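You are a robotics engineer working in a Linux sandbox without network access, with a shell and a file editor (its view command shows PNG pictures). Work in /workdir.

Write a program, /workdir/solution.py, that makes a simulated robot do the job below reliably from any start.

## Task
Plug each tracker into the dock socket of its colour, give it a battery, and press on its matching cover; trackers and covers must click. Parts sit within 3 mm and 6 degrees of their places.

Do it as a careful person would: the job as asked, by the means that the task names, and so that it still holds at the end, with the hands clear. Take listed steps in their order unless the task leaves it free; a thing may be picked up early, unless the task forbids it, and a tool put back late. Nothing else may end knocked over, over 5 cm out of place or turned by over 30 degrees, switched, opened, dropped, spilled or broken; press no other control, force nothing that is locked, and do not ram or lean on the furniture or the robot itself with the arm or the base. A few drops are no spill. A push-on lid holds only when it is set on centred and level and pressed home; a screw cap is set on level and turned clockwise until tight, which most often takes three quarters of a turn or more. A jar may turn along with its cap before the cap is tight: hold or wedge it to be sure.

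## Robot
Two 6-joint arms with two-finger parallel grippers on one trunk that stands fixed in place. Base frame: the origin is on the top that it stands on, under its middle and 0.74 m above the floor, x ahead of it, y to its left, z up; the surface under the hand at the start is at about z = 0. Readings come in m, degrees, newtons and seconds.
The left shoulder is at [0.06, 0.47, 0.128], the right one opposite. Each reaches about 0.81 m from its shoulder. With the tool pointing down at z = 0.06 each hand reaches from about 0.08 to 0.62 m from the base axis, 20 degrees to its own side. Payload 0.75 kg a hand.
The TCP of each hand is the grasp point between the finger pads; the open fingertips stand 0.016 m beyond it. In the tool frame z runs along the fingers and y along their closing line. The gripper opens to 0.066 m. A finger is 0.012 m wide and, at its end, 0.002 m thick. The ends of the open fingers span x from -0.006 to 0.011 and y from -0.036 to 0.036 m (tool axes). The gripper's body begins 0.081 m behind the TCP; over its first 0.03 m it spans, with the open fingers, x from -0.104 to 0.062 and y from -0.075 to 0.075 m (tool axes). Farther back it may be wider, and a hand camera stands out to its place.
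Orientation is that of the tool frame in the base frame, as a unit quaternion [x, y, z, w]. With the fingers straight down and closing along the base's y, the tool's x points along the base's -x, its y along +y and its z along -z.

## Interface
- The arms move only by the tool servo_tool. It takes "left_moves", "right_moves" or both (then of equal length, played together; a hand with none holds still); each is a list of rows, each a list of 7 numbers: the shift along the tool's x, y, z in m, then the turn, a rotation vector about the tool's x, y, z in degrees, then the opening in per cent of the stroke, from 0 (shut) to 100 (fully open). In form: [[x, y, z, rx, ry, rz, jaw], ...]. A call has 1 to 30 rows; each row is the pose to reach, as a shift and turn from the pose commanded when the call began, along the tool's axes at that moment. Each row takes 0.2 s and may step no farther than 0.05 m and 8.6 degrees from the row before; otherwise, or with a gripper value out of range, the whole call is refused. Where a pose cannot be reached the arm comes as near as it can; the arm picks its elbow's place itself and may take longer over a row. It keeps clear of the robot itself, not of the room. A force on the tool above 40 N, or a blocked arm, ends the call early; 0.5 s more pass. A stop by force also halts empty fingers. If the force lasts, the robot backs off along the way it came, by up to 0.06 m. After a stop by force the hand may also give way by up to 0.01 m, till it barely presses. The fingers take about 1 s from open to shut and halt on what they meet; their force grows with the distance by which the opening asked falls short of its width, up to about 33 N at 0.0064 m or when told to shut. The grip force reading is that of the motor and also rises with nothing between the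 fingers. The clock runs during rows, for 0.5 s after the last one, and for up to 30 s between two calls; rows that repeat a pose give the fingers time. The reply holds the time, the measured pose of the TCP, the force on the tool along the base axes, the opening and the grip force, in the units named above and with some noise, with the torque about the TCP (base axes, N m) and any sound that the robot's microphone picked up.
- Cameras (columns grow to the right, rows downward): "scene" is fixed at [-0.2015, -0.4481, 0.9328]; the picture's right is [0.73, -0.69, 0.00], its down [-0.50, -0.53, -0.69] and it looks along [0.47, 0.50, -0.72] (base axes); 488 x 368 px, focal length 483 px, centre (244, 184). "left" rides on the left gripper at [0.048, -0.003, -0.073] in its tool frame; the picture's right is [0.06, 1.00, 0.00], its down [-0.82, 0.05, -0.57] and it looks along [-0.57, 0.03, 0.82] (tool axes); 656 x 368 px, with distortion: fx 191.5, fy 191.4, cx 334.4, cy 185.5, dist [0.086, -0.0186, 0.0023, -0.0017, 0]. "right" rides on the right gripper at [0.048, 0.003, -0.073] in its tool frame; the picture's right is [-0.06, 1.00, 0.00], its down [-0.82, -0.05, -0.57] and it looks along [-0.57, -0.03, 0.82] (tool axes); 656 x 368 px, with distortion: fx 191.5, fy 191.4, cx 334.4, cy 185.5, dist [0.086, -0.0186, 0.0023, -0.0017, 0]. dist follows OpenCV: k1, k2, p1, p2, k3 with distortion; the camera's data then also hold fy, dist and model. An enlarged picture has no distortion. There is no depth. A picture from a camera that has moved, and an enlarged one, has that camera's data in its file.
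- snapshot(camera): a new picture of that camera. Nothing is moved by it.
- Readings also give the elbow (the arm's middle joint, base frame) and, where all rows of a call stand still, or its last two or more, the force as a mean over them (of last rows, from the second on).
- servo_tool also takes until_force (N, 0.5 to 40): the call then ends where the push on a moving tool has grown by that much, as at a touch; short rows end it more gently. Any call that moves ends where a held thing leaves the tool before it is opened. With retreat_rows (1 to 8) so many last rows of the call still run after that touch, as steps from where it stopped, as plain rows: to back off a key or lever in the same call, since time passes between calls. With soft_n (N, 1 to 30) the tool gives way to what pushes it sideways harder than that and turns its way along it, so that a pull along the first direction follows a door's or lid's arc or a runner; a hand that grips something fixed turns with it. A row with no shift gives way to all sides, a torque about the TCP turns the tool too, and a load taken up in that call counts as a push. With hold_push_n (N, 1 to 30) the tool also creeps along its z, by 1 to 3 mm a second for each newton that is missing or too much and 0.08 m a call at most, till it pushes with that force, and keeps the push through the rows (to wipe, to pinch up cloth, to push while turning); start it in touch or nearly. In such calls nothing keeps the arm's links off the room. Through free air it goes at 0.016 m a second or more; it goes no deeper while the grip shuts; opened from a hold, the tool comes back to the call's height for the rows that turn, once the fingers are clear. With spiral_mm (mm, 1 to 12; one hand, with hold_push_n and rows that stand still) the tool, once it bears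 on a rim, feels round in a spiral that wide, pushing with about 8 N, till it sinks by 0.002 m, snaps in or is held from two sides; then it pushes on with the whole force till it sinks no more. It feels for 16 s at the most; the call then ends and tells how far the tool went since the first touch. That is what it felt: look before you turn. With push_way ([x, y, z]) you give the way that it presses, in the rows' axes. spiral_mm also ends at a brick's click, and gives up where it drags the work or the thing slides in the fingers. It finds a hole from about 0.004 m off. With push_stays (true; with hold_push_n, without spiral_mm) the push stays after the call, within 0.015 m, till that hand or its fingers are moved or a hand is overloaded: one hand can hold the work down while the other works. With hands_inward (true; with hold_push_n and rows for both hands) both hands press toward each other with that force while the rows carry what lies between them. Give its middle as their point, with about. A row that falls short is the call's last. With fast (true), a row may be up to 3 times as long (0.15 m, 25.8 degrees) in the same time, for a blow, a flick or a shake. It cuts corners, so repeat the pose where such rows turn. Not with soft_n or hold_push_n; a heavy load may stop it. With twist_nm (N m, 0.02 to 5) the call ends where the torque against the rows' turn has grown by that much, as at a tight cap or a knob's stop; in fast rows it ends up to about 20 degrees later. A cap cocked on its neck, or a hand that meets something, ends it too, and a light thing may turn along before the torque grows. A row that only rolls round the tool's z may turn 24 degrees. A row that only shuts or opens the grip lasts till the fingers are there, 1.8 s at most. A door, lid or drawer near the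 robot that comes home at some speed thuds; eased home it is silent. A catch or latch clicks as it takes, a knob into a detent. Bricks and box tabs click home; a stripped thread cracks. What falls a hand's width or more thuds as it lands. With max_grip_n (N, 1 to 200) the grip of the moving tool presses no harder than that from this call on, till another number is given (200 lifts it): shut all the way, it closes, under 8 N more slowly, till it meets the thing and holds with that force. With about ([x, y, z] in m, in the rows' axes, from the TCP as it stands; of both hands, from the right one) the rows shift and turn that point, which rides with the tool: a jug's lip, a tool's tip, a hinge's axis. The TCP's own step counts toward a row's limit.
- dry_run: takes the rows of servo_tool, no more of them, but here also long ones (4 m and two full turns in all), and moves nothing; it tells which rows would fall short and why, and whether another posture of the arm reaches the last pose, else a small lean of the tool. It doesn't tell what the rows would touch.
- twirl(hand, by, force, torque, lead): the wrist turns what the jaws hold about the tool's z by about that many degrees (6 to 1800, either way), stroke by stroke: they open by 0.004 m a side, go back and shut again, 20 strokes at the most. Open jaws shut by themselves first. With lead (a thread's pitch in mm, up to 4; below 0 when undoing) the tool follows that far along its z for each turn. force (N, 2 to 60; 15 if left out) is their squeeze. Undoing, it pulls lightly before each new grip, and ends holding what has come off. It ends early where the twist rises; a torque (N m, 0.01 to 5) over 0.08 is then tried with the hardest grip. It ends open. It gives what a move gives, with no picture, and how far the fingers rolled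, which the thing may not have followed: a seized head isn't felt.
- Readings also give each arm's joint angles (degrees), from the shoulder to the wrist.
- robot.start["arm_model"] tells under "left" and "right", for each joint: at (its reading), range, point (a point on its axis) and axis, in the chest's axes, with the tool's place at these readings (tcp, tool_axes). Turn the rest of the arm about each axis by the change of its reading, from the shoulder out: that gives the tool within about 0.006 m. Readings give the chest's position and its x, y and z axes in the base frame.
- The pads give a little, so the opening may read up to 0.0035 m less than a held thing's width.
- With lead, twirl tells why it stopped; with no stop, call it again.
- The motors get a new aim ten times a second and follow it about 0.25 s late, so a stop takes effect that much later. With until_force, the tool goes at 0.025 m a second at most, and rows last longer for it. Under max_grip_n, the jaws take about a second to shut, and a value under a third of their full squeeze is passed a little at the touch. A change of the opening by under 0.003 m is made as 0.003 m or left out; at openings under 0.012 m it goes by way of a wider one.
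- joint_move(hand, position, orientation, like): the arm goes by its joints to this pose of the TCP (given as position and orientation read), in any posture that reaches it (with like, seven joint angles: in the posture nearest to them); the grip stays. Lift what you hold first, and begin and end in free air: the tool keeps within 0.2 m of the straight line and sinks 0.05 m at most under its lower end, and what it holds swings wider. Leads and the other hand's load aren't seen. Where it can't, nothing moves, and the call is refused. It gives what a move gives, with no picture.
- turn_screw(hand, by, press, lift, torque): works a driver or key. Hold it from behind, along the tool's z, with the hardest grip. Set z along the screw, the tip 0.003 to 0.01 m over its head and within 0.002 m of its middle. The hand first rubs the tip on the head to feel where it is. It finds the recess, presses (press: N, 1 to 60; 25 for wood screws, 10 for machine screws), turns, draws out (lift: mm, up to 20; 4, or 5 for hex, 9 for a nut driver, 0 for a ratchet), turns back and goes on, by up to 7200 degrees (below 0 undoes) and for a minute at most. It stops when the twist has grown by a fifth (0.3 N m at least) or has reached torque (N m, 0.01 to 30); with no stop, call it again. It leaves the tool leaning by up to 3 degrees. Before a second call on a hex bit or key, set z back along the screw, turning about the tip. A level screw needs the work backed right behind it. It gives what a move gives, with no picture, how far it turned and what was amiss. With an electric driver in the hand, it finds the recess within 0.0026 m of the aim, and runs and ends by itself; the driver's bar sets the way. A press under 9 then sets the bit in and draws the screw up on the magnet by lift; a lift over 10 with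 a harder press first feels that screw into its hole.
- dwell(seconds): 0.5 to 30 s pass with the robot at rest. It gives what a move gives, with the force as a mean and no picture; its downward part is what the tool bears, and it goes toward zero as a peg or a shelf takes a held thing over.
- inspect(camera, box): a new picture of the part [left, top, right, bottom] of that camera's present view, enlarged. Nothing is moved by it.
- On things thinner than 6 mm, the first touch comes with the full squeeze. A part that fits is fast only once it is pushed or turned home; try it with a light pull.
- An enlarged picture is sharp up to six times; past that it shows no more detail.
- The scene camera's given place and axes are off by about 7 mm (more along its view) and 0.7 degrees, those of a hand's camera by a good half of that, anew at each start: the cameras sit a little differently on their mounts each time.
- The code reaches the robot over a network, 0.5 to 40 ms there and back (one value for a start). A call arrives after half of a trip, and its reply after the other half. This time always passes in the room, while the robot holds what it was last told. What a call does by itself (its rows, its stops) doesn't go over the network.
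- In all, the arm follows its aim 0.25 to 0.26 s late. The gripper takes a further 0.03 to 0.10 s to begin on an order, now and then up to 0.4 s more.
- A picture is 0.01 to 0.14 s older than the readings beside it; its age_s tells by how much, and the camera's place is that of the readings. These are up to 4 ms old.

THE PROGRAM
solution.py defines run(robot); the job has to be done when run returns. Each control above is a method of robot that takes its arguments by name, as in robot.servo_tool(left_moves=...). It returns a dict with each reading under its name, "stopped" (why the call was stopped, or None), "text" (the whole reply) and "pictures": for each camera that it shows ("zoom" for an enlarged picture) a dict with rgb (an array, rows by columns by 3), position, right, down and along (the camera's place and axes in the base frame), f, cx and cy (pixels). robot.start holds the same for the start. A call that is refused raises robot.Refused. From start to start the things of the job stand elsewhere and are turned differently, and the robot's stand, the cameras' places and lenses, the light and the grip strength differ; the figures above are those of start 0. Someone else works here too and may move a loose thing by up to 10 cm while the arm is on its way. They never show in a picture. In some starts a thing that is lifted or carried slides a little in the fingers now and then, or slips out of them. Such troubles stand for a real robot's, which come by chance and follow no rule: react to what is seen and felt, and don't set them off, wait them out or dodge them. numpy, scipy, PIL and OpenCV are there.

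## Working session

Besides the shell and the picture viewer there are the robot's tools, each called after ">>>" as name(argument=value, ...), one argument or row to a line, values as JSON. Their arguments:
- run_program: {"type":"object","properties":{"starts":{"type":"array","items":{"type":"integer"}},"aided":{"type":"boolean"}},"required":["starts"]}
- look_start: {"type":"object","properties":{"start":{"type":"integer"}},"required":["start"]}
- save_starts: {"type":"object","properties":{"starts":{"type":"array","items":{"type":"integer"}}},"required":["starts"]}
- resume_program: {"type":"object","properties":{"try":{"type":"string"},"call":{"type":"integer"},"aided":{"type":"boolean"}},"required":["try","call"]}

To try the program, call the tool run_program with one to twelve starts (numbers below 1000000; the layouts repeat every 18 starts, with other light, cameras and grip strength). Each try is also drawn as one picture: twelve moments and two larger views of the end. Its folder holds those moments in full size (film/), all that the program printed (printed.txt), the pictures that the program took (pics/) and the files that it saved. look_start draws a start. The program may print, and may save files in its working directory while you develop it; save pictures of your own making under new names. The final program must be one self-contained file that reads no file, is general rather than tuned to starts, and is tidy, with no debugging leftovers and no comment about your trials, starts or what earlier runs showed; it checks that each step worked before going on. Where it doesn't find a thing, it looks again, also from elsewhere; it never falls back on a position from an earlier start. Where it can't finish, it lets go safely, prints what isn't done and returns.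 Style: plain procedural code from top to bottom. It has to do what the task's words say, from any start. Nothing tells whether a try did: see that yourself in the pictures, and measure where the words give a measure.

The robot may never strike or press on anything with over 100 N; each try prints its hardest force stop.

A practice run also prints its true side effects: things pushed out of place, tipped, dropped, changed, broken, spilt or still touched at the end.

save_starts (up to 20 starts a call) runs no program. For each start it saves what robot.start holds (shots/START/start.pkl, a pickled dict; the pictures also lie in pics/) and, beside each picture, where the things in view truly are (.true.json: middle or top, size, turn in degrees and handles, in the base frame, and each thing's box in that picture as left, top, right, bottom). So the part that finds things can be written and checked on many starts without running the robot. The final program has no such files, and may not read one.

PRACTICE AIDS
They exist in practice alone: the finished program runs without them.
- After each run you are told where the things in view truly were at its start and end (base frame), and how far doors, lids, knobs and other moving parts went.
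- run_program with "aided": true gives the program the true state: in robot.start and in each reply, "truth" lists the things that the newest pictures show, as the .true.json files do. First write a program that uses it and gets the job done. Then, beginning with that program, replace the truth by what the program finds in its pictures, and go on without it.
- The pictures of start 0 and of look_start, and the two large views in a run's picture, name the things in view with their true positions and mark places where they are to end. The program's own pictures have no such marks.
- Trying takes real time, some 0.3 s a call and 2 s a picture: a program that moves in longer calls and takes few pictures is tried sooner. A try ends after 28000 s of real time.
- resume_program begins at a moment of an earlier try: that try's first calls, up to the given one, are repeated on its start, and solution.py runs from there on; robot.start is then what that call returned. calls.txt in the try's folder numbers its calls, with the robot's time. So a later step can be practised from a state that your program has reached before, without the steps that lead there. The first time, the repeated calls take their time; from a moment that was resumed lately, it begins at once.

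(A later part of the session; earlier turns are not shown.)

```bash
cd /workdir && wc -l src/*.py && cat src/a_geom.py src/b_model.py
```

```text
  115 src/a_geom.py
   85 src/b_model.py
  176 src/c_vision.py
   69 src/d_kin.py
  194 src/e_arm.py
  103 src/f_dock.py
  166 src/g_find.py
  267 src/h_plan.py
  100 src/i_survey.py
  267 src/j_handle.py
   57 src/k_main.py
 1599 total
"""Plugs the trackers into the dock, gives each a battery and presses on its cover."""
import functools
import itertools

import cv2
import numpy as np
from scipy.optimize import least_squares
from scipy.spatial.transform import Rotation

MM = 0.001
UP = np.array([0.0, 0.0, 1.0])


# ---------------------------------------------------------------- poses

def pose(position=(0, 0, 0), rotation=None):
    T = np.eye(4)
    T[:3, 3] = position
    if rotation is not None:
        T[:3, :3] = rotation
    return T


def turn(vector):
    """Rotation matrix of a rotation vector in degrees."""
    return cv2.Rodrigues(np.radians(np.asarray(vector, float)))[0]


def turn_of(R):
    """Rotation vector in degrees of a rotation matrix or a pose."""
    return np.degrees(Rotation.from_matrix(R[:3, :3]).as_rotvec())


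def spin(x=0.0, y=0.0, z=0.0):
    return pose(rotation=turn([x, y, z]))


def inverse(T):
    return pose(-T[:3, :3].T @ T[:3, 3], T[:3, :3].T)


def apply(T, points):
    return np.asarray(points) @ T[:3, :3].T + T[:3, 3]


def shifted(T, shift):
    return pose(T[:3, 3] + shift, T[:3, :3])


def length(v):
    return float(np.linalg.norm(v))


def apart(A, B):
    """Distance and angle between two poses."""
    return length(A[:3, 3] - B[:3, 3]), length(turn_of(A[:3, :3].T @ B[:3, :3]))


def between(A, B, share):
    return pose(A[:3, 3] + share * (B[:3, 3] - A[:3, 3]),
                turn(share * turn_of(B[:3, :3] @ A[:3, :3].T)) @ A[:3, :3])


def swing(a, b):
    """The smallest rotation that takes direction a to direction b."""
    axis = np.cross(a, b)
    return turn(axis / max(length(axis), 1e-9) * np.degrees(np.arctan2(length(axis), np.dot(a, b))))


# ---------------------------------------------------------------- solids

def solid(bottom, top, paint):
    """Convex solid between two outlines (mm) whose corners match."""
    corners = np.vstack([bottom, top]) * MM
    n = len(bottom)
    faces = [list(range(n)), list(range(n, 2 * n))]
    faces += [[i, (i + 1) % n, n + (i + 1) % n, n + i] for i in range(n)]
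    planes = []
    for face in faces:
        p = corners[face] - corners[face].mean(0)
        normal = np.cross(p, np.roll(p, -1, 0)).sum(0)
        normal /= length(normal) * np.sign(normal @ (corners[face].mean(0) - corners.mean(0)))
        planes.append([*normal, normal @ corners[face].mean(0)])
    edges = [(i + k, (i + 1) % n + k) for i in range(n) for k in (0, n)] + [(i, i + n) for i in range(n)]
    return {"corners": corners, "planes": np.array(planes), "edges": corners[np.array(edges)], "paint": paint}


def block(half_x, half_y, z0, z1, paint, x=0.0, y=0.0):
    outline = [(x - half_x, y - half_y), (x + half_x, y - half_y), (x + half_x, y + half_y), (x - half_x, y + half_y)]
    return solid([(*p, z0) for p in outline], [(*p, z1) for p in outline], paint)


def trapezoid(narrow, wide, half_y, z):
    return [(-narrow, -half_y, z), (narrow, -half_y, z), (wide, half_y, z), (-wide, half_y, z)]


def first_hit(bodies, origin, rays):
    """For each ray: the number of the solid that it meets first (or -1), its face and the distance."""
    which = np.full(len(rays), -1)
    face = np.zeros(len(rays), int)
    depth = np.full(len(rays), np.inf)
    number = 0
    for T, solids in bodies:
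        start = T[:3, :3].T @ (origin - T[:3, 3])
        local = rays @ T[:3, :3]
        for s in solids:
            slope = local @ s["planes"][:, :3].T
            slope[np.abs(slope) < 1e-12] = 1e-12
            t = (s["planes"][:, 3] - s["planes"][:, :3] @ start) / slope
            entry = np.where(slope < 0, t, -np.inf)
            near = entry.max(1)
            hit = (near > 0) & (near < np.where(slope > 0, t, np.inf).min(1)) & (near < depth)
            which[hit], face[hit], depth[hit] = number, entry.argmax(1)[hit], near[hit]
            number += 1
    return which, face, depth


# ---------------------------------------------------------------- the things

COLOURS = ("blue", "orange", "green")
HANDS = ("left", "right")
DOCK_TOP = 0.035
SOCKET_PITCH = 0.085
ENTRY = {"tracker": 0.0124, "battery": 0.018, "cover": 0.0064}
SEAT_HEIGHT = {"tracker": -0.0004, "battery": 0.0116, "cover": 0.0236}

ARMS = {}
WORLD = {"dock": None, "sockets": {}, "parts": [], "fitted": [], "props": [], "clicks": 0}


@functools.lru_cache
def part_solids(kind, colour):
    """A part in its own frame: x along it, z up when it is fitted, the origin under its body."""
    if kind == "tracker":
        return [block(24.8, 13.8, 0.2, 23.8, colour), block(22, 11, 23.8, 30, "dark"),
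                solid(trapezoid(15.5, 19.1, 7.5, -10), trapezoid(15.5, 19.1, 7.5, 0.2), "dark"),
                solid(trapezoid(14.3, 17.3, 6.2, -12), trapezoid(15.5, 19.1, 7.5, -10), "dark"),
                block(15.6, 6.7, 30, 30.05, "slot"), block(18.6, 0.05, 2.6, 16.8, "light", y=-13.8)]
    if kind == "cover":
        dot = [(4.25 * np.cos(a), 4.25 * np.sin(a)) for a in np.arange(8) * np.pi / 4]
        return [block(24.8, 13.75, 0.2, 24.8, colour), solid([(*p, 24.8) for p in dot], [(*p, 25.4) for p in dot], "light")]
    return [block(14.8, 5.8, 0, 32, "shell"), block(14.3, 5.2, 32, 32.05, "yellow"), block(14.5, 5.85, 24, 31.3, "yellow")]


def solids_of(part):
    return part_solids(part["kind"], part["colour"])


def prop_solids():
    """The leaflet on its stand and the two holders, each with its origin under its middle."""
    wedge = [(-96, 0), (96, 0), (38, 265)]
    return [[solid([(-210, *p) for p in wedge], [(210, *p) for p in wedge], "grey")],
            [block(42.5, 100, 0, 22, "grey")], [block(30, 90, 0, 20, "grey")]]


def corners_of(part):
    return np.vstack([s["corners"] for s in solids_of(part)])


def middle_of(part):
    corners = corners_of(part)
    return apply(part["T"], (corners.min(0) + corners.max(0)) / 2)


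def resting(kind, up):
    """A part's pose on the table when this axis of it points up."""
    R = swing(np.array(up, float), UP) if up[2] >= 0 else turn([180, 0, 0])
    corners = corners_of({"kind": kind, "colour": None}) @ R.T
    low, high = corners.min(0), corners.max(0)
    return pose(np.array([-(low[0] + high[0]) / 2, -(low[1] + high[1]) / 2, -low[2]]), R)


def up_axis(T):
    """The axis of a part that points up most nearly."""
    k = int(np.abs(T[2, :3]).argmax())
    return tuple(int(np.sign(T[2, k])) * (i == k) for i in range(3))


def seat(kind, colour):
    return WORLD["dock"] @ pose([WORLD["sockets"][colour], 0, SEAT_HEIGHT[kind]])


def dock_solids(sockets):
    """The dock with its origin on the middle of its top, x along it and y away from the robot."""
    solids = [block(134.6, 49.7, -DOCK_TOP / MM, 0, "plain")]
    for colour, x in sockets.items():
        solids += [block(33.9, 30.2, 0, 0.05, colour, x / MM), block(24.4, 13, 0, 0.15, "dark", x / MM)]
    return solids


def finger_solids(width, paint="hidden", margin=0.0):
    """Both fingers in the tool frame."""
    solids = []
    for side in (1, -1):
        def section(x0, x1, y0, y1, z):
            y0, y1 = (side * (width / MM / 2 + y) for y in (y0 - margin, y1 + margin))
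            return [(x0 - margin, y0, z), (x1 + margin, y0, z), (x1 + margin, y1, z), (x0 - margin, y1, z)]
        solids.append(solid(section(-1.7, 8.3, -0.1, 1.5, 16 + margin), section(-20.5, 18.9, 5.2, 24.4, -36), paint))
        solids.append(solid(section(-20.7, 26.3, 5.2, 50, -36), section(-28.7, 29.3, 8, 50, -70), "hidden"))
    return solids
```

```bash
cd /workdir && cat src/c_vision.py src/d_kin.py
```

```text
# ---------------------------------------------------------------- pictures

HUES = {"orange": (4, 38), "yellow": (38, 70), "green": (92, 168), "blue": (185, 240)}


def soft(x):
    return 1.0 / (1.0 + np.exp(-np.clip(x, -30, 30)))


def likeness(rgb, paint):
    """How well colours (last axis) agree with a paint, from 0 to 1."""
    red, green, blue = np.moveaxis(rgb, -1, 0)
    bright = np.maximum(np.maximum(red, green), blue)
    saturation = (bright - np.minimum(np.minimum(red, green), blue)) / (bright + 6)
    hue = np.degrees(np.arctan2(np.sqrt(3) * (green - blue), 2 * red - green - blue)) % 360
    vivid = soft((saturation - 0.31) / 0.02) * soft((bright - 34) / 3)
    low, high = HUES.get(paint, HUES["green"])
    tinted = soft((hue - low) / 1.5) * soft((high - hue) / 1.5)
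    if paint in HUES:
        return vivid * tinted
    table = (1 - vivid) * tinted * soft((saturation - 0.1) / 0.012) * soft((bright - 45) / 4)
    plain = 1 - vivid - table
    return {"table": table, "plain": plain, "grey": plain * soft((bright - 90) / 8), "light": plain * soft((bright - 105) / 8),
            "dark": plain * soft((105 - bright) / 8), "shell": (1 - vivid) * soft((bright - 50) / 5)}[paint]


def view_of(picture, tint=1.0):
    axes = np.column_stack([picture["right"], picture["down"], picture["along"]])
    return {"T": pose(picture["position"], Rotation.from_matrix(axes).as_matrix()), "f": picture["f"],
            "middle": np.array([picture["cx"], picture["cy"]]) - 0.5,
            "rgb": cv2.GaussianBlur((picture["rgb"] * tint).astype(np.float32), (0, 0), 0.7), "fingers": []}


def project(view, points):
    p = (np.asarray(points) - view["T"][:3, 3]) @ view["T"][:3, :3]
    return view["middle"] + view["f"] * p[..., :2] / np.maximum(p[..., 2:], 0.005)


def rays_of(view, pixels):
    flat = (np.asarray(pixels) - view["middle"]) / view["f"]
    return np.concatenate([flat, np.ones_like(flat[..., :1])], -1) @ view["T"][:3, :3].T


def on_level(view, pixels, z):
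    """Where the rays through these pixels meet the level z."""
    rays = rays_of(view, pixels)
    return view["T"][:3, 3] + rays * (z - view["T"][2, 3]) / np.minimum(rays[..., 2:], -0.02)


def inside(view, pixels, margin=0):
    rows, columns = view["rgb"].shape[:2]
    return ((pixels >= margin) & (pixels <= np.array([columns, rows]) - 1 - margin)).all(-1)


def colours_at(view, pixels):
    pixels = pixels.astype(np.float32)
    return cv2.remap(view["rgb"], pixels[..., 0], pixels[..., 1], cv2.INTER_LINEAR, borderMode=cv2.BORDER_REPLICATE)


def pixel_size(view, T):
    return max(float((T[:3, 3] - view["T"][:3, 3]) @ view["T"][:3, 2]), 0.04) / view["f"]


def visible_edges(view, T, solids, others):
    """Points on the model's visible edges, with their normal in the picture and the paints on both sides."""
    edges = np.vstack([s["edges"] for s in solids])
    sizes = np.linalg.norm(edges[:, 1] - edges[:, 0], axis=1)
    step = max(2.0 * pixel_size(view, T), sizes.sum() / 4000)
    counts = (sizes / step).astype(int)
    edge = np.repeat(np.arange(len(edges)), counts)
    share = (np.arange(counts.sum()) - np.repeat(np.cumsum(counts) - counts, counts) + 1.0) / (counts[edge] + 1.0)
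    way = (edges[:, 1] - edges[:, 0])[edge]
    local = edges[edge, 0] + way * share[:, None]
    depth = apply(inverse(view["T"]) @ T, local)[:, 2]
    pixels = project(view, apply(T, local))
    along = project(view, apply(T, local + way / sizes[edge, None] * step)) - pixels
    stride = np.linalg.norm(along, axis=1)
    keep = inside(view, pixels, 3) & (depth > 0.02) & (stride > 0.25 * step * view["f"] / np.maximum(depth, 0.02))
    local, pixels, depth, edge, share = local[keep], pixels[keep], depth[keep], edge[keep], share[keep]
    normal = along[keep][:, ::-1] * [1, -1] / stride[keep, None]
    bodies = [(T, solids)] + list(others) + view["fingers"]
    paints = np.array([s["paint"] for _, group in bodies for s in group] + ["other"])
    sides = []
    for offset in (-0.1, 0.1, -2.0, 2.0):
        sides.append(first_hit(bodies, view["T"][:3, 3], rays_of(view, pixels + offset * normal)))
    (a, face_a, depth_a), (b, face_b, depth_b) = sides[:2]
    slack = 0.0004 + 1.2 * depth / view["f"]
    own_a = (a >= 0) & (a < len(solids)) & (np.abs(depth_a - depth) < slack)
    own_b = (b >= 0) & (b < len(solids)) & (np.abs(depth_b - depth) < slack)
    keep = (own_a | own_b) & (np.minimum(depth_a, depth_b) > depth - slack) & ((a != b) | (face_a != face_b))
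    paint_a, paint_b = paints[sides[2][0]], paints[sides[3][0]]
    keep &= ~np.isin(paint_a, ("hidden", "slot")) & ~np.isin(paint_b, ("hidden", "slot"))
    keep &= (paint_a == paints[a]) & (paint_b == paints[b]) | (paint_a == paint_b)
    keep &= (paint_a != paint_b) | np.isin(paint_a, COLOURS) & (a == b) & (paint_a == paints[a])
    keep &= np.isin(paint_a, COLOURS + ("yellow",)) | np.isin(paint_b, COLOURS + ("yellow",)) \
        | own_a & (paint_a != "plain") | own_b & (paint_b != "plain")
    return {"local": local[keep], "pixels": pixels[keep], "normal": normal[keep], "edge": edge[keep],
            "share": share[keep], "a": paint_a[keep], "b": paint_b[keep]}


def side_likeness(own, facing, paint, facing_paint):
    """How well the colours on one side of an edge fit the paint that the model has there."""
    if paint == "dark":
        return soft((115 - own.max(-1)) / 8) * np.maximum(likeness(own, paint), soft((facing.max(-1) - own.max(-1) - 10) / 4))
    if paint not in ("other", "plain"):
        return likeness(own, paint)
    if facing_paint == "dark":
        return np.maximum(soft((own.max(-1) - facing.max(-1) - 14) / 4), likeness(own, "table") * likeness(facing, "dark"))
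    if facing_paint == "grey":
        return likeness(own, "table")
    if facing_paint in ("light", "shell"):
        return soft((np.abs(own - facing).max(-1) - 18) / 4)
    return 1.0 - likeness(own, facing_paint)


def find_edges(view, points, reach):
    """Seeks each edge point along its normal; gives the offsets in pixels and how sure each one is."""
    reach = int(np.ceil(reach))
    steps = np.arange(-reach - 3, reach + 4)
    line = points["pixels"][:, None] + steps[None, :, None] * points["normal"][:, None]
    profile = colours_at(view, line)
    slope = np.linalg.norm(profile[:, 2:] - profile[:, :-2], axis=-1) / 2
    before, middle, after = slope[:, 1:-3], slope[:, 2:-2], slope[:, 3:-1]
    rgb_a, rgb_b = profile[:, 1:-5], profile[:, 5:-1]
    score = (middle >= before) * (middle > after) * inside(view, line[:, 3:-3], 2) * middle / (middle + 4.0)
    for a, b in set(zip(points["a"], points["b"])):
        rows = (points["a"] == a) & (points["b"] == b)
        score[rows] *= side_likeness(rgb_a[rows], rgb_b[rows], a, b) * side_likeness(rgb_b[rows], rgb_a[rows], b, a)
        if a == b:
            score[rows] *= soft((np.abs(profile[rows, :-6] - profile[rows, 6:]).max(-1) - 12) / 3)
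    best = (score * np.exp(-0.5 * (steps[3:-3] / (1.2 * reach)) ** 2)).argmax(1)
    pick = np.arange(len(best)), best
    bend = np.minimum(before[pick] - 2 * middle[pick] + after[pick], -1e-6)
    return steps[3:-3][best] + np.clip(0.5 * (before[pick] - after[pick]) / bend, -0.5, 0.5), score[pick]


def fit(view, guess, solids, others=(), reach=0.006, slack=(0.02, 10.0), start=None, axes=np.eye(3)):
    """Moves a model until its edges lie on those of the picture.

    slack tells how far the pose may be from the guess (m and degrees, one number or one for each of the axes).
    Gives the pose, the share of the edges that agree and their number.
    """
    T = (guess if start is None else start).copy()
    stiffness = np.concatenate([1 / np.broadcast_to(slack[0], 3), 1 / np.radians(np.broadcast_to(slack[1], 3))])
    frame = np.kron(np.eye(2), axes)
    prior = frame * stiffness ** 2 @ frame.T
    size = pixel_size(view, T)
    width = float(np.clip(reach / size, 3, 45))
    final = max(2.0, 0.0005 / size)
    widths = [max(width * 0.62 ** k, final) for k in range(2 + int(np.log(max(width / final, 1)) / 0.47))]
    agree, count = 0.0, 0
    for width in widths[:1] + widths + [final]:
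        points = visible_edges(view, T, solids, others)
        count = len(points["local"])
        if count < 12:
            return T, 0.0, 0
        offset, sure = find_edges(view, points, width)
        target = points["pixels"] + offset[:, None] * points["normal"]
        trust = np.where(sure > 0.2, sure, 0) * np.where(points["a"] == points["b"], 0.3, 1.0)
        for _ in range(4):
            world = apply(T, points["local"])
            miss = ((target - project(view, world)) * points["normal"]).sum(1)
            p = apply(inverse(view["T"]), world)
            n = points["normal"]
            g = np.column_stack([n, -(n * p[:, :2]).sum(1) / p[:, 2]]) * view["f"] / p[:, 2:] @ view["T"][:3, :3].T
            J = np.hstack([g, np.cross(world - T[:3, 3], g)])
            noise = max(0.3 * width, 0.5)
            weight = trust / (1 + (miss / noise) ** 2) ** 2 / noise ** 2 * min(1.0, 100 / count)
            back = np.concatenate([guess[:3, 3] - T[:3, 3], np.radians(turn_of(guess[:3, :3] @ T[:3, :3].T))])
            step = np.linalg.solve((J.T * weight) @ J + prior, J.T @ (weight * miss) + prior @ back)
            T = pose(T[:3, 3] + step[:3], turn(np.degrees(step[3:])) @ T[:3, :3])
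        outline = points["a"] != points["b"]
        agree = float(((trust > 0) & (np.abs(miss) < 0.7 * final))[outline].mean()) if outline.any() else 0.0
    return T, agree, count


# ---------------------------------------------------------------- kinematics

def learn_arm(robot, hand):
    """Takes the arm's measures from the robot's own description."""
    model = robot.start["arm_model"][hand]
    points = np.array(model["point"])
    upper = points[3] - points[1]
    heading = np.radians(model["at"][0]) * model["axis"][0][2]
    outward = upper[0] * np.cos(heading) + upper[1] * np.sin(heading)
    read = pose(robot.start[hand + "_position"], Rotation.from_quat(robot.start[hand + "_orientation"]).as_matrix())
    camera = inverse(read) @ view_of(robot.start["pictures"][hand])["T"]
    return {"sign": model["axis"][0][2], "shoulder": points[1] + robot.start["chest position"],
            "upper": length(upper), "bend": np.degrees(np.arctan2(outward, upper[2])) - model["at"][1],
            "fore": length(points[5] - points[3]), "hand": length(np.array(model["tcp"]) - points[5]),
            "range": np.array(model["range"])[[0, 1, 3, 4, 5, 6]], "lens": robot.start["pictures"][hand],
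            "camera": camera, "mount": camera, "offsets": np.zeros(6), "base": np.eye(4),
            "tint": np.ones(3), "aim": read, "jaw": 100.0, "held": None,
            "lag": np.array([[-0.1, 0.2, 0.1, -0.2, -0.3, -0.2], [0.2, 2.4, 0.7, 0.3, 0.45, 0.2]])}


def axis_turns(axis, degrees):
    c, s = np.cos(np.radians(degrees)), np.sin(np.radians(degrees))
    R = np.zeros(np.shape(degrees) + (3, 3))
    i, j = (axis + 1) % 3, (axis + 2) % 3
    R[..., axis, axis] = 1
    R[..., i, i], R[..., i, j], R[..., j, i], R[..., j, j] = c, -s, s, c
    return R


def forward(hand, q):
    """Tool poses of joint angles (degrees); takes stacks as well."""
    arm, q = ARMS[hand], np.asarray(q, float)
    waist = axis_turns(2, arm["sign"] * q[..., 0])
    upper = waist @ axis_turns(1, q[..., 1] + arm["bend"])
    fore = waist @ axis_turns(1, q[..., 1] + q[..., 2])
    R = fore @ axis_turns(2, arm["sign"] * q[..., 3]) @ axis_turns(1, q[..., 4]) @ axis_turns(2, arm["sign"] * q[..., 5])
    T = np.zeros(q.shape[:-1] + (4, 4))
    T[..., :3, :3], T[..., 3, 3] = R, 1
    T[..., :3, 3] = arm["shoulder"] + arm["upper"] * upper[..., 2] + arm["fore"] * fore[..., 2] + arm["hand"] * R[..., 2]
    return T


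def joints(hand, T):
    """Joint angles of tool poses, elbow up; out of reach, the arm is stretched."""
    arm = ARMS[hand]
    wrist = T[..., :3, 3] - arm["hand"] * T[..., :3, 2] - arm["shoulder"]
    out, up = np.hypot(wrist[..., 0], wrist[..., 1]), wrist[..., 2]
    span, a, b = np.hypot(out, up), arm["upper"], arm["fore"]
    waist = np.degrees(np.arctan2(wrist[..., 1], wrist[..., 0]))
    upper = np.arctan2(out, up) - np.arccos(np.clip((a * a + span * span - b * b) / (2 * a * span), -1, 1))
    fore = np.degrees(np.arctan2(out - a * np.sin(upper), up - a * np.cos(upper)))
    M = np.swapaxes(axis_turns(2, waist) @ axis_turns(1, fore), -1, -2) @ T[..., :3, :3]
    shoulder = np.degrees(upper) - arm["bend"]
    return np.stack([arm["sign"] * waist, shoulder, fore - shoulder,
                     arm["sign"] * np.degrees(np.arctan2(M[..., 1, 2], M[..., 0, 2])),
                     np.degrees(np.arccos(np.clip(M[..., 2, 2], -1, 1))),
                     arm["sign"] * np.degrees(np.arctan2(M[..., 2, 1], -M[..., 2, 0]))], -1)


def placed(hand, q):
    """Where the tool really is at these joint readings."""
    return ARMS[hand]["base"] @ forward(hand, q + ARMS[hand]["offsets"])


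def posture(hand, T):
    """The joint readings at which the tool really has this pose."""
    return joints(hand, inverse(ARMS[hand]["base"]) @ T) - ARMS[hand]["offsets"]
```

```bash
cd /workdir && cat src/e_arm.py src/f_dock.py
```

```text
# ---------------------------------------------------------------- moving and looking

DEAD_BAND = np.array([0.06, 0.2, 0.25, 0.2, 0.25, 0.25])
BACKLASH = np.array([0.6, -2.9, -1.0, 0.8, 1.1, 0.7])


def note(reply):
    """Keeps the readings of a reply and counts the clicks heard."""
    for hand, arm in ARMS.items():
        arm["read"] = pose(reply[hand + "_position"], Rotation.from_quat(reply[hand + "_orientation"]).as_matrix())
        arm["width"], arm["force"] = reply[hand + "_width"], np.array(reply[hand + "_force"])
        if arm["held"]:
            arm["held"]["T"] = tool(hand) @ arm["held"]["grip"]
    WORLD["clicks"] += sum("snap" in line or "click" in line for line in reply["text"].splitlines() if line.startswith("heard"))
    return reply


def angles(hand):
    return joints(hand, ARMS[hand]["read"])


def tool(hand):
    return placed(hand, angles(hand))


def rows_to(hand, poses):
    arm = ARMS[hand]
    steps = [inverse(arm["aim"]) @ T for T in poses]
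    return [[float(x) for x in (*D[:3, 3], *turn_of(D), arm["jaw"])] for D in steps]


def play(robot, hand, poses, **options):
    """Sends commanded poses, one a row; ends at the first stop."""
    arm = ARMS[hand]
    for first in range(0, len(poses), 20):
        some = poses[first:first + 20]
        reply = note(robot.servo_tool(**{hand + "_moves": rows_to(hand, some)}, **options))
        arm["aim"] = shifted(arm["read"], UP * 0.004) if reply["stopped"] or "spiral_mm" in options else some[-1]
        if reply["stopped"]:
            break
    return reply


def joint_path(hand, a, b, stride=0.04):
    """Joint angles from a to b, close enough together to be rows."""
    dense = forward(hand, np.linspace(a, b, 21))
    way = np.linalg.norm(np.diff(dense[:, :3, 3], axis=0), axis=1).max() * 20
    roll = np.degrees(Rotation.from_matrix(np.swapaxes(dense[:-1, :3, :3], 1, 2) @ dense[1:, :3, :3]).magnitude()).max() * 20
    return np.linspace(a, b, 1 + int(np.ceil(max(way / stride, roll / 8.0, 1))))[1:]


def straight_path(A, B, stride):
    way, roll = apart(A, B)
    count = int(np.ceil(max(way / stride, roll / 8.0, 1)))
    return [between(A, B, k / count) for k in range(1, count + 1)]


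def command(robot, hand, path, rest=1, **options):
    """Follows joint angles; each joint is asked for as much more as it lags in its direction."""
    arm = ARMS[hand]
    asked, before = joints(hand, arm["aim"]), angles(hand)
    start, poses = before, [arm["aim"]]
    for q in path:
        moves = np.abs(q - before) > DEAD_BAND
        asked = np.where(moves, q - np.where(q > before, arm["lag"][0], arm["lag"][1]), asked)
        before = np.where(moves, q, before)
        poses += straight_path(poses[-1], forward(hand, asked), 0.049)
    reply = play(robot, hand, poses[1:] + poses[-1:] * rest, **options)
    if not reply["stopped"]:
        lag, moved = joints(hand, arm["read"]) - asked, angles(hand) - start
        last = path[-1] - (path[-2] if len(path) > 1 else start)
        for k, sign in enumerate((1, -1)):
            shown = (sign * last > DEAD_BAND) & ((sign * moved > 0.15) | (sign * (lag - arm["lag"][k]) < 0))
            arm["lag"][k] += np.where(shown, 0.6 * np.clip(lag - arm["lag"][k], -1.5, 1.5), 0)
    return reply


def glide(robot, hand, goal, stride=0.02, **options):
    """Moves the tool in a straight line."""
    return command(robot, hand, posture(hand, np.array(straight_path(tool(hand), goal, stride))), **options)


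def corrected(hand, shift, twist=(0, 0, 0)):
    """The commanded pose after the tool has been shifted and turned a little."""
    arm, here = ARMS[hand], tool(hand)
    ends = forward(hand, posture(hand, np.array([here, shifted(here, shift)])))[:, :3, 3]
    return pose(arm["aim"][:3, 3] + ends[1] - ends[0], turn(twist) @ arm["aim"][:3, :3])


def nudge(robot, hand, shift, stride=0.004):
    goal = corrected(hand, shift)
    return play(robot, hand, straight_path(ARMS[hand]["aim"], goal, stride) + [goal])


def arrive(robot, hand, goal, drop=0.009):
    """Backs every joint off and comes down to a commanded pose, so that friction acts the same way each time."""
    top = shifted(goal, UP * drop)
    back = forward(hand, joints(hand, top) + BACKLASH)
    poses = straight_path(ARMS[hand]["aim"], back, 0.045) + [back] + straight_path(back, top, 0.02)
    return play(robot, hand, poses + straight_path(top, goal, 0.0032) + [goal])


def settle(robot, hand, goal, spot, within):
    """Corrects the command until this point of the tool frame is where the goal has it; gives up where it is held up."""
    for step in range(7):
        here = tool(hand)
        twist = turn_of(goal[:3, :3] @ here[:3, :3].T)
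        twist *= step != 1 and length(twist) > 0.7
        miss = apply(goal, spot) - apply(pose(here[:3, 3], turn(twist) @ here[:3, :3]), spot)
        log("    settle", (miss * 1000).round(1), twist.round(1))  #D
        if step and length(miss[:2]) < within and abs(miss[2]) < max(0.0015, within) and length(twist) < 1.1:
            return True
        if step > 2 and miss[2] < -0.006:
            return False
        miss -= np.clip(0.4 * miss, -0.0003, 0.0003)
        miss[2] = max(miss[2], 0.88 * miss[2])
        if arrive(robot, hand, corrected(hand, miss, twist))["stopped"]:
            return False
    return True


def sag(hand):
    """How far the tool is under its command."""
    return ARMS[hand]["aim"][2, 3] - ARMS[hand]["read"][2, 3]


def lower(robot, hand, depth, give=0.004, free=None):
    """Lowers the tool in small steps until it has gone this deep, or bears on something and falls short by about give."""
    arm, floor = ARMS[hand], tool(hand)[2, 3] - depth
    most, least = free or (sag(hand), arm["force"][2])
    while tool(hand)[2, 3] > floor and most - sag(hand) < give and arm["force"][2] - least < 2000 * give:
        if nudge(robot, hand, -UP * 0.0028)["stopped"]:
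            break
        most, least = max(most, sag(hand) - 0.001), max(least, min(arm["force"][2], least + 1.0))
        log("    lower", round((most - sag(hand)) * 1000, 1), round((tool(hand)[2, 3] - floor) * 1000, 1), arm["force"])  #D


def feel_in(robot, hand, push):
    """Feels round for the opening under a part that bears on a rim, and pushes it in."""
    down = [float(x) for x in tool(hand)[:3, :3].T @ -UP]
    reply = play(robot, hand, [ARMS[hand]["aim"]] * 3, hold_push_n=push, spiral_mm=4, push_way=down)
    log("    spiral", [line[:260] for line in reply["text"].splitlines() if not line.startswith(("left", "right", "chest", "t:"))])  #D


def press(robot, hand, give, limit, step=0.004):
    """Pushes down ever harder until something clicks, gives way too far or the force is at its limit, then eases off."""
    arm = ARMS[hand]
    aim, read, clicks = arm["aim"], arm["read"], WORLD["clicks"]
    for _ in range(int(0.07 / step)):
        stopped = nudge(robot, hand, -UP * step, stride=step / 2)["stopped"]
        log("    press", err(arm["read"], read).round(1), arm["force"], WORLD["clicks"], stopped)  #D
        if stopped:
            return
        if WORLD["clicks"] > clicks or read[2, 3] - arm["read"][2, 3] > give or length(arm["force"]) > limit:
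            break
    eased = shifted(aim, arm["read"][:3, 3] - read[:3, 3] + UP * 0.005)
    play(robot, hand, straight_path(arm["aim"], eased, 0.01) + [eased])


def grip(robot, hand, width, **options):
    arm = ARMS[hand]
    arm["jaw"] = float(np.clip(100 * width / 0.066, 0, 100))
    return play(robot, hand, [arm["aim"]] * 2, **options)


def frame_for(picture, camera, points, margin):
    """The box of a camera's picture that holds these points."""
    rows, columns = picture["rgb"].shape[:2]
    if points is None:
        return [0, 0, columns, rows]
    p = apply(inverse(camera), points)
    flat = np.clip(p[:, :2] / np.maximum(p[:, 2:], 0.01), -1.8, 1.8)
    square = np.minimum((flat ** 2).sum(1, keepdims=True), 3.5)
    k1, k2 = picture.get("dist", (0, 0))[:2]
    pixels = flat * (1 + k1 * square + k2 * square ** 2) * picture["f"] + [picture["cx"], picture["cy"]]
    half = np.maximum(np.ptp(pixels, axis=0) / 2 + margin * picture["f"] / max(p[:, 2].mean(), 0.05), 25)
    half = np.minimum(np.maximum(half, half[::-1] * [1.0, 0.5]), [columns / 2, rows / 2])
    middle = np.clip((pixels.min(0) + pixels.max(0)) / 2, half, [columns, rows] - half)
    return [int(x) for x in (*(middle - half), *(middle + half))]


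def look(robot, hand, points=None, margin=0.015):
    """An undistorted picture of a hand's camera, enlarged round these points."""
    arm = ARMS[hand]
    box = frame_for(arm["lens"], tool(hand) @ arm["mount"], points, margin)
    view = view_of(robot.inspect(camera=hand, box=box)["pictures"]["zoom"], arm["tint"])
    view["joints"] = joints(hand, view["T"] @ inverse(arm["camera"]))
    view["tool"] = placed(hand, view["joints"])
    view["T"] = view["tool"] @ arm["mount"]
    view["fingers"] = [(view["tool"], finger_solids(arm["width"], margin=0.8))]
    keep(view, hand)  #D
    return view


# ---------------------------------------------------------------- the dock and the calibration

def patches(view, paint, hidden=None):
    """Outlines of the patches of one paint in a picture."""
    mask = likeness(view["rgb"], paint) > 0.5
    if hidden is not None:
        mask &= ~hidden
    outlines = cv2.findContours(mask.astype(np.uint8), cv2.RETR_EXTERNAL, cv2.CHAIN_APPROX_NONE)[0]
    return [outline[:, 0] for outline in outlines if len(outline) > 12]


def find_dock(view):
    """Three coloured frames in a row give the dock's pose and the places of its sockets."""
    middles = []
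    for colour in COLOURS:
        boxes = [cv2.minAreaRect(on_level(view, outline, DOCK_TOP)[:, :2].astype(np.float32))
                 for outline in patches(view, colour)]
        middles.append([middle for middle, size, _ in boxes if 0.035 < min(size) and 0.05 < max(size) < 0.095])
    best, found = 0.02, None
    for three in itertools.product(*middles):
        three = np.array(three)
        centre = three.mean(0)
        axis = np.linalg.svd(three - centre)[2][0]
        axis *= np.sign(axis[0] * centre[1] - axis[1] * centre[0])
        places = (np.argsort(np.argsort(three @ axis)) - 1) * SOCKET_PITCH
        miss = length(centre + places[:, None] * axis - three)
        if miss < best:
            heading = np.degrees(np.arctan2(axis[1], axis[0]))
            best, found = miss, (pose([*centre, DOCK_TOP], turn([0, 0, heading])), dict(zip(COLOURS, places)))
    return found


def measure_mount(robot, hand):
    """Finds how the camera sits on the hand from where it sees the fingertips."""
    arm = ARMS[hand]
    view = look(robot, hand, apply(tool(hand), [(0, -0.05, 0.02), (0, 0.05, 0.02), (0, 0, -0.02)]), 0.008)
    view["fingers"] = []
    tries = [fit(view, view["tool"], finger_solids(arm["width"], "dark"), reach=0.006, slack=(0.005, 0.3),
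                 start=view["tool"] @ pose([x, y, 0])) for x, y in ((0, 0), (0.005, 0), (-0.005, 0), (0, 0.004), (0, -0.004))]
    T, agree, count = max(tries, key=lambda t: t[1] * t[2])
    return (inverse(T) @ view["T"], agree) if count > 60 else (arm["mount"], 0.0)


def sight_dock(view):
    """The corners of the frames and their pixels, where the dock can be fitted to this picture."""
    solids = dock_solids(WORLD["sockets"])
    starts = [WORLD["dock"]] + [found[0] for found in [find_dock(view)] if found]
    T, agree, count = max((fit(view, start, solids, reach=0.012, slack=(0.03, 6.0)) for start in starts),
                          key=lambda t: t[1] * t[2])
    if agree < 0.6 or count < 120:
        return None
    corners = np.vstack([s["corners"][4:] for s in solids[1::2]])
    pixels = project(view, apply(T, corners))
    free = inside(view, pixels) & (first_hit(view["fingers"], view["T"][:3, 3], rays_of(view, pixels))[0] < 0)
    return corners[free], pixels[free]


def calibrate(sightings, mounts):
    """Finds the errors of each arm's stand, joints and camera that put the dock in one place in all pictures."""
    def unpack(x):
        dock = pose(WORLD["dock"][:3, 3] + [x[0] * MM, x[1] * MM, 0], turn([0, 0, x[2]]) @ WORLD["dock"][:3, :3])
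        for hand, p in zip(HANDS, x[3:].reshape(2, -1)):
            arm = ARMS[hand]
            arm["offsets"], arm["mount"] = p[:6], pose(p[6:9] * MM, turn(p[9:12])) @ mounts[hand]
            arm["base"] = pose(arm["shoulder"] + p[12:15] * MM, turn([*p[15:], 0])) @ pose(-arm["shoulder"])
        return dock

    def misses(x):
        dock = unpack(x)
        out = [x / spread]
        for hand, view, corners, pixels in sightings:
            camera = placed(hand, view["joints"]) @ ARMS[hand]["mount"]
            out.append((project({**view, "T": camera}, apply(dock, corners)) - pixels).ravel() / view["f"] / 0.002)
        return np.concatenate(out)

    spread = np.array([30, 30, 6] + [2, 2, 2, 3, 3, 2, 0.6, 0.4, 0.8, 0.3, 0.3, 0.3, 4, 4, 2, 0.4, 0.4] * 2, float)
    result = least_squares(misses, np.zeros(len(spread)), max_nfev=8)
    WORLD["dock"] = unpack(result.x)
    return float(np.sqrt(np.mean(result.fun[len(spread):] ** 2)))


def aimed(point, distance, lean, towards, roll):
    """A tool pose that points at a place from a distance, leaning towards a compass direction."""
    R = turn([0, 0, towards]) @ turn([0, lean, 0]) @ turn([0, 0, roll - towards]) @ turn([0, 180, 0])
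    return pose(np.asarray(point) - distance * R[:, 2], R)


def bearing(hand, point):
    """The compass direction from a place to the hand's shoulder."""
    way = ARMS[hand]["shoulder"] - point
    return float(np.degrees(np.arctan2(way[1], way[0])))


def dock_views(hand):
    """Tool poses that show the dock from near and far, with the wrist turned many ways."""
    centre = WORLD["dock"][:3, 3]
    home, side = bearing(hand, centre), np.sign(ARMS[hand]["shoulder"][1])
    views = [aimed(centre, distance, lean, home + side * aside, 180 + home + side * roll)
             for distance, lean, aside, roll in ((0.19, 30, 10, 45), (0.15, 22, 20, 135), (0.24, 45, 25, -30), (0.15, 20, 10, -120))]
    return views + [aimed(centre + [-0.02, 0.24 * side, 0.11], 0, 40, 90 * side, -85 * side),
                    aimed(centre + [0.08, 0.33 * side, 0.14], 0, 0, 0, -100 * side)]
```

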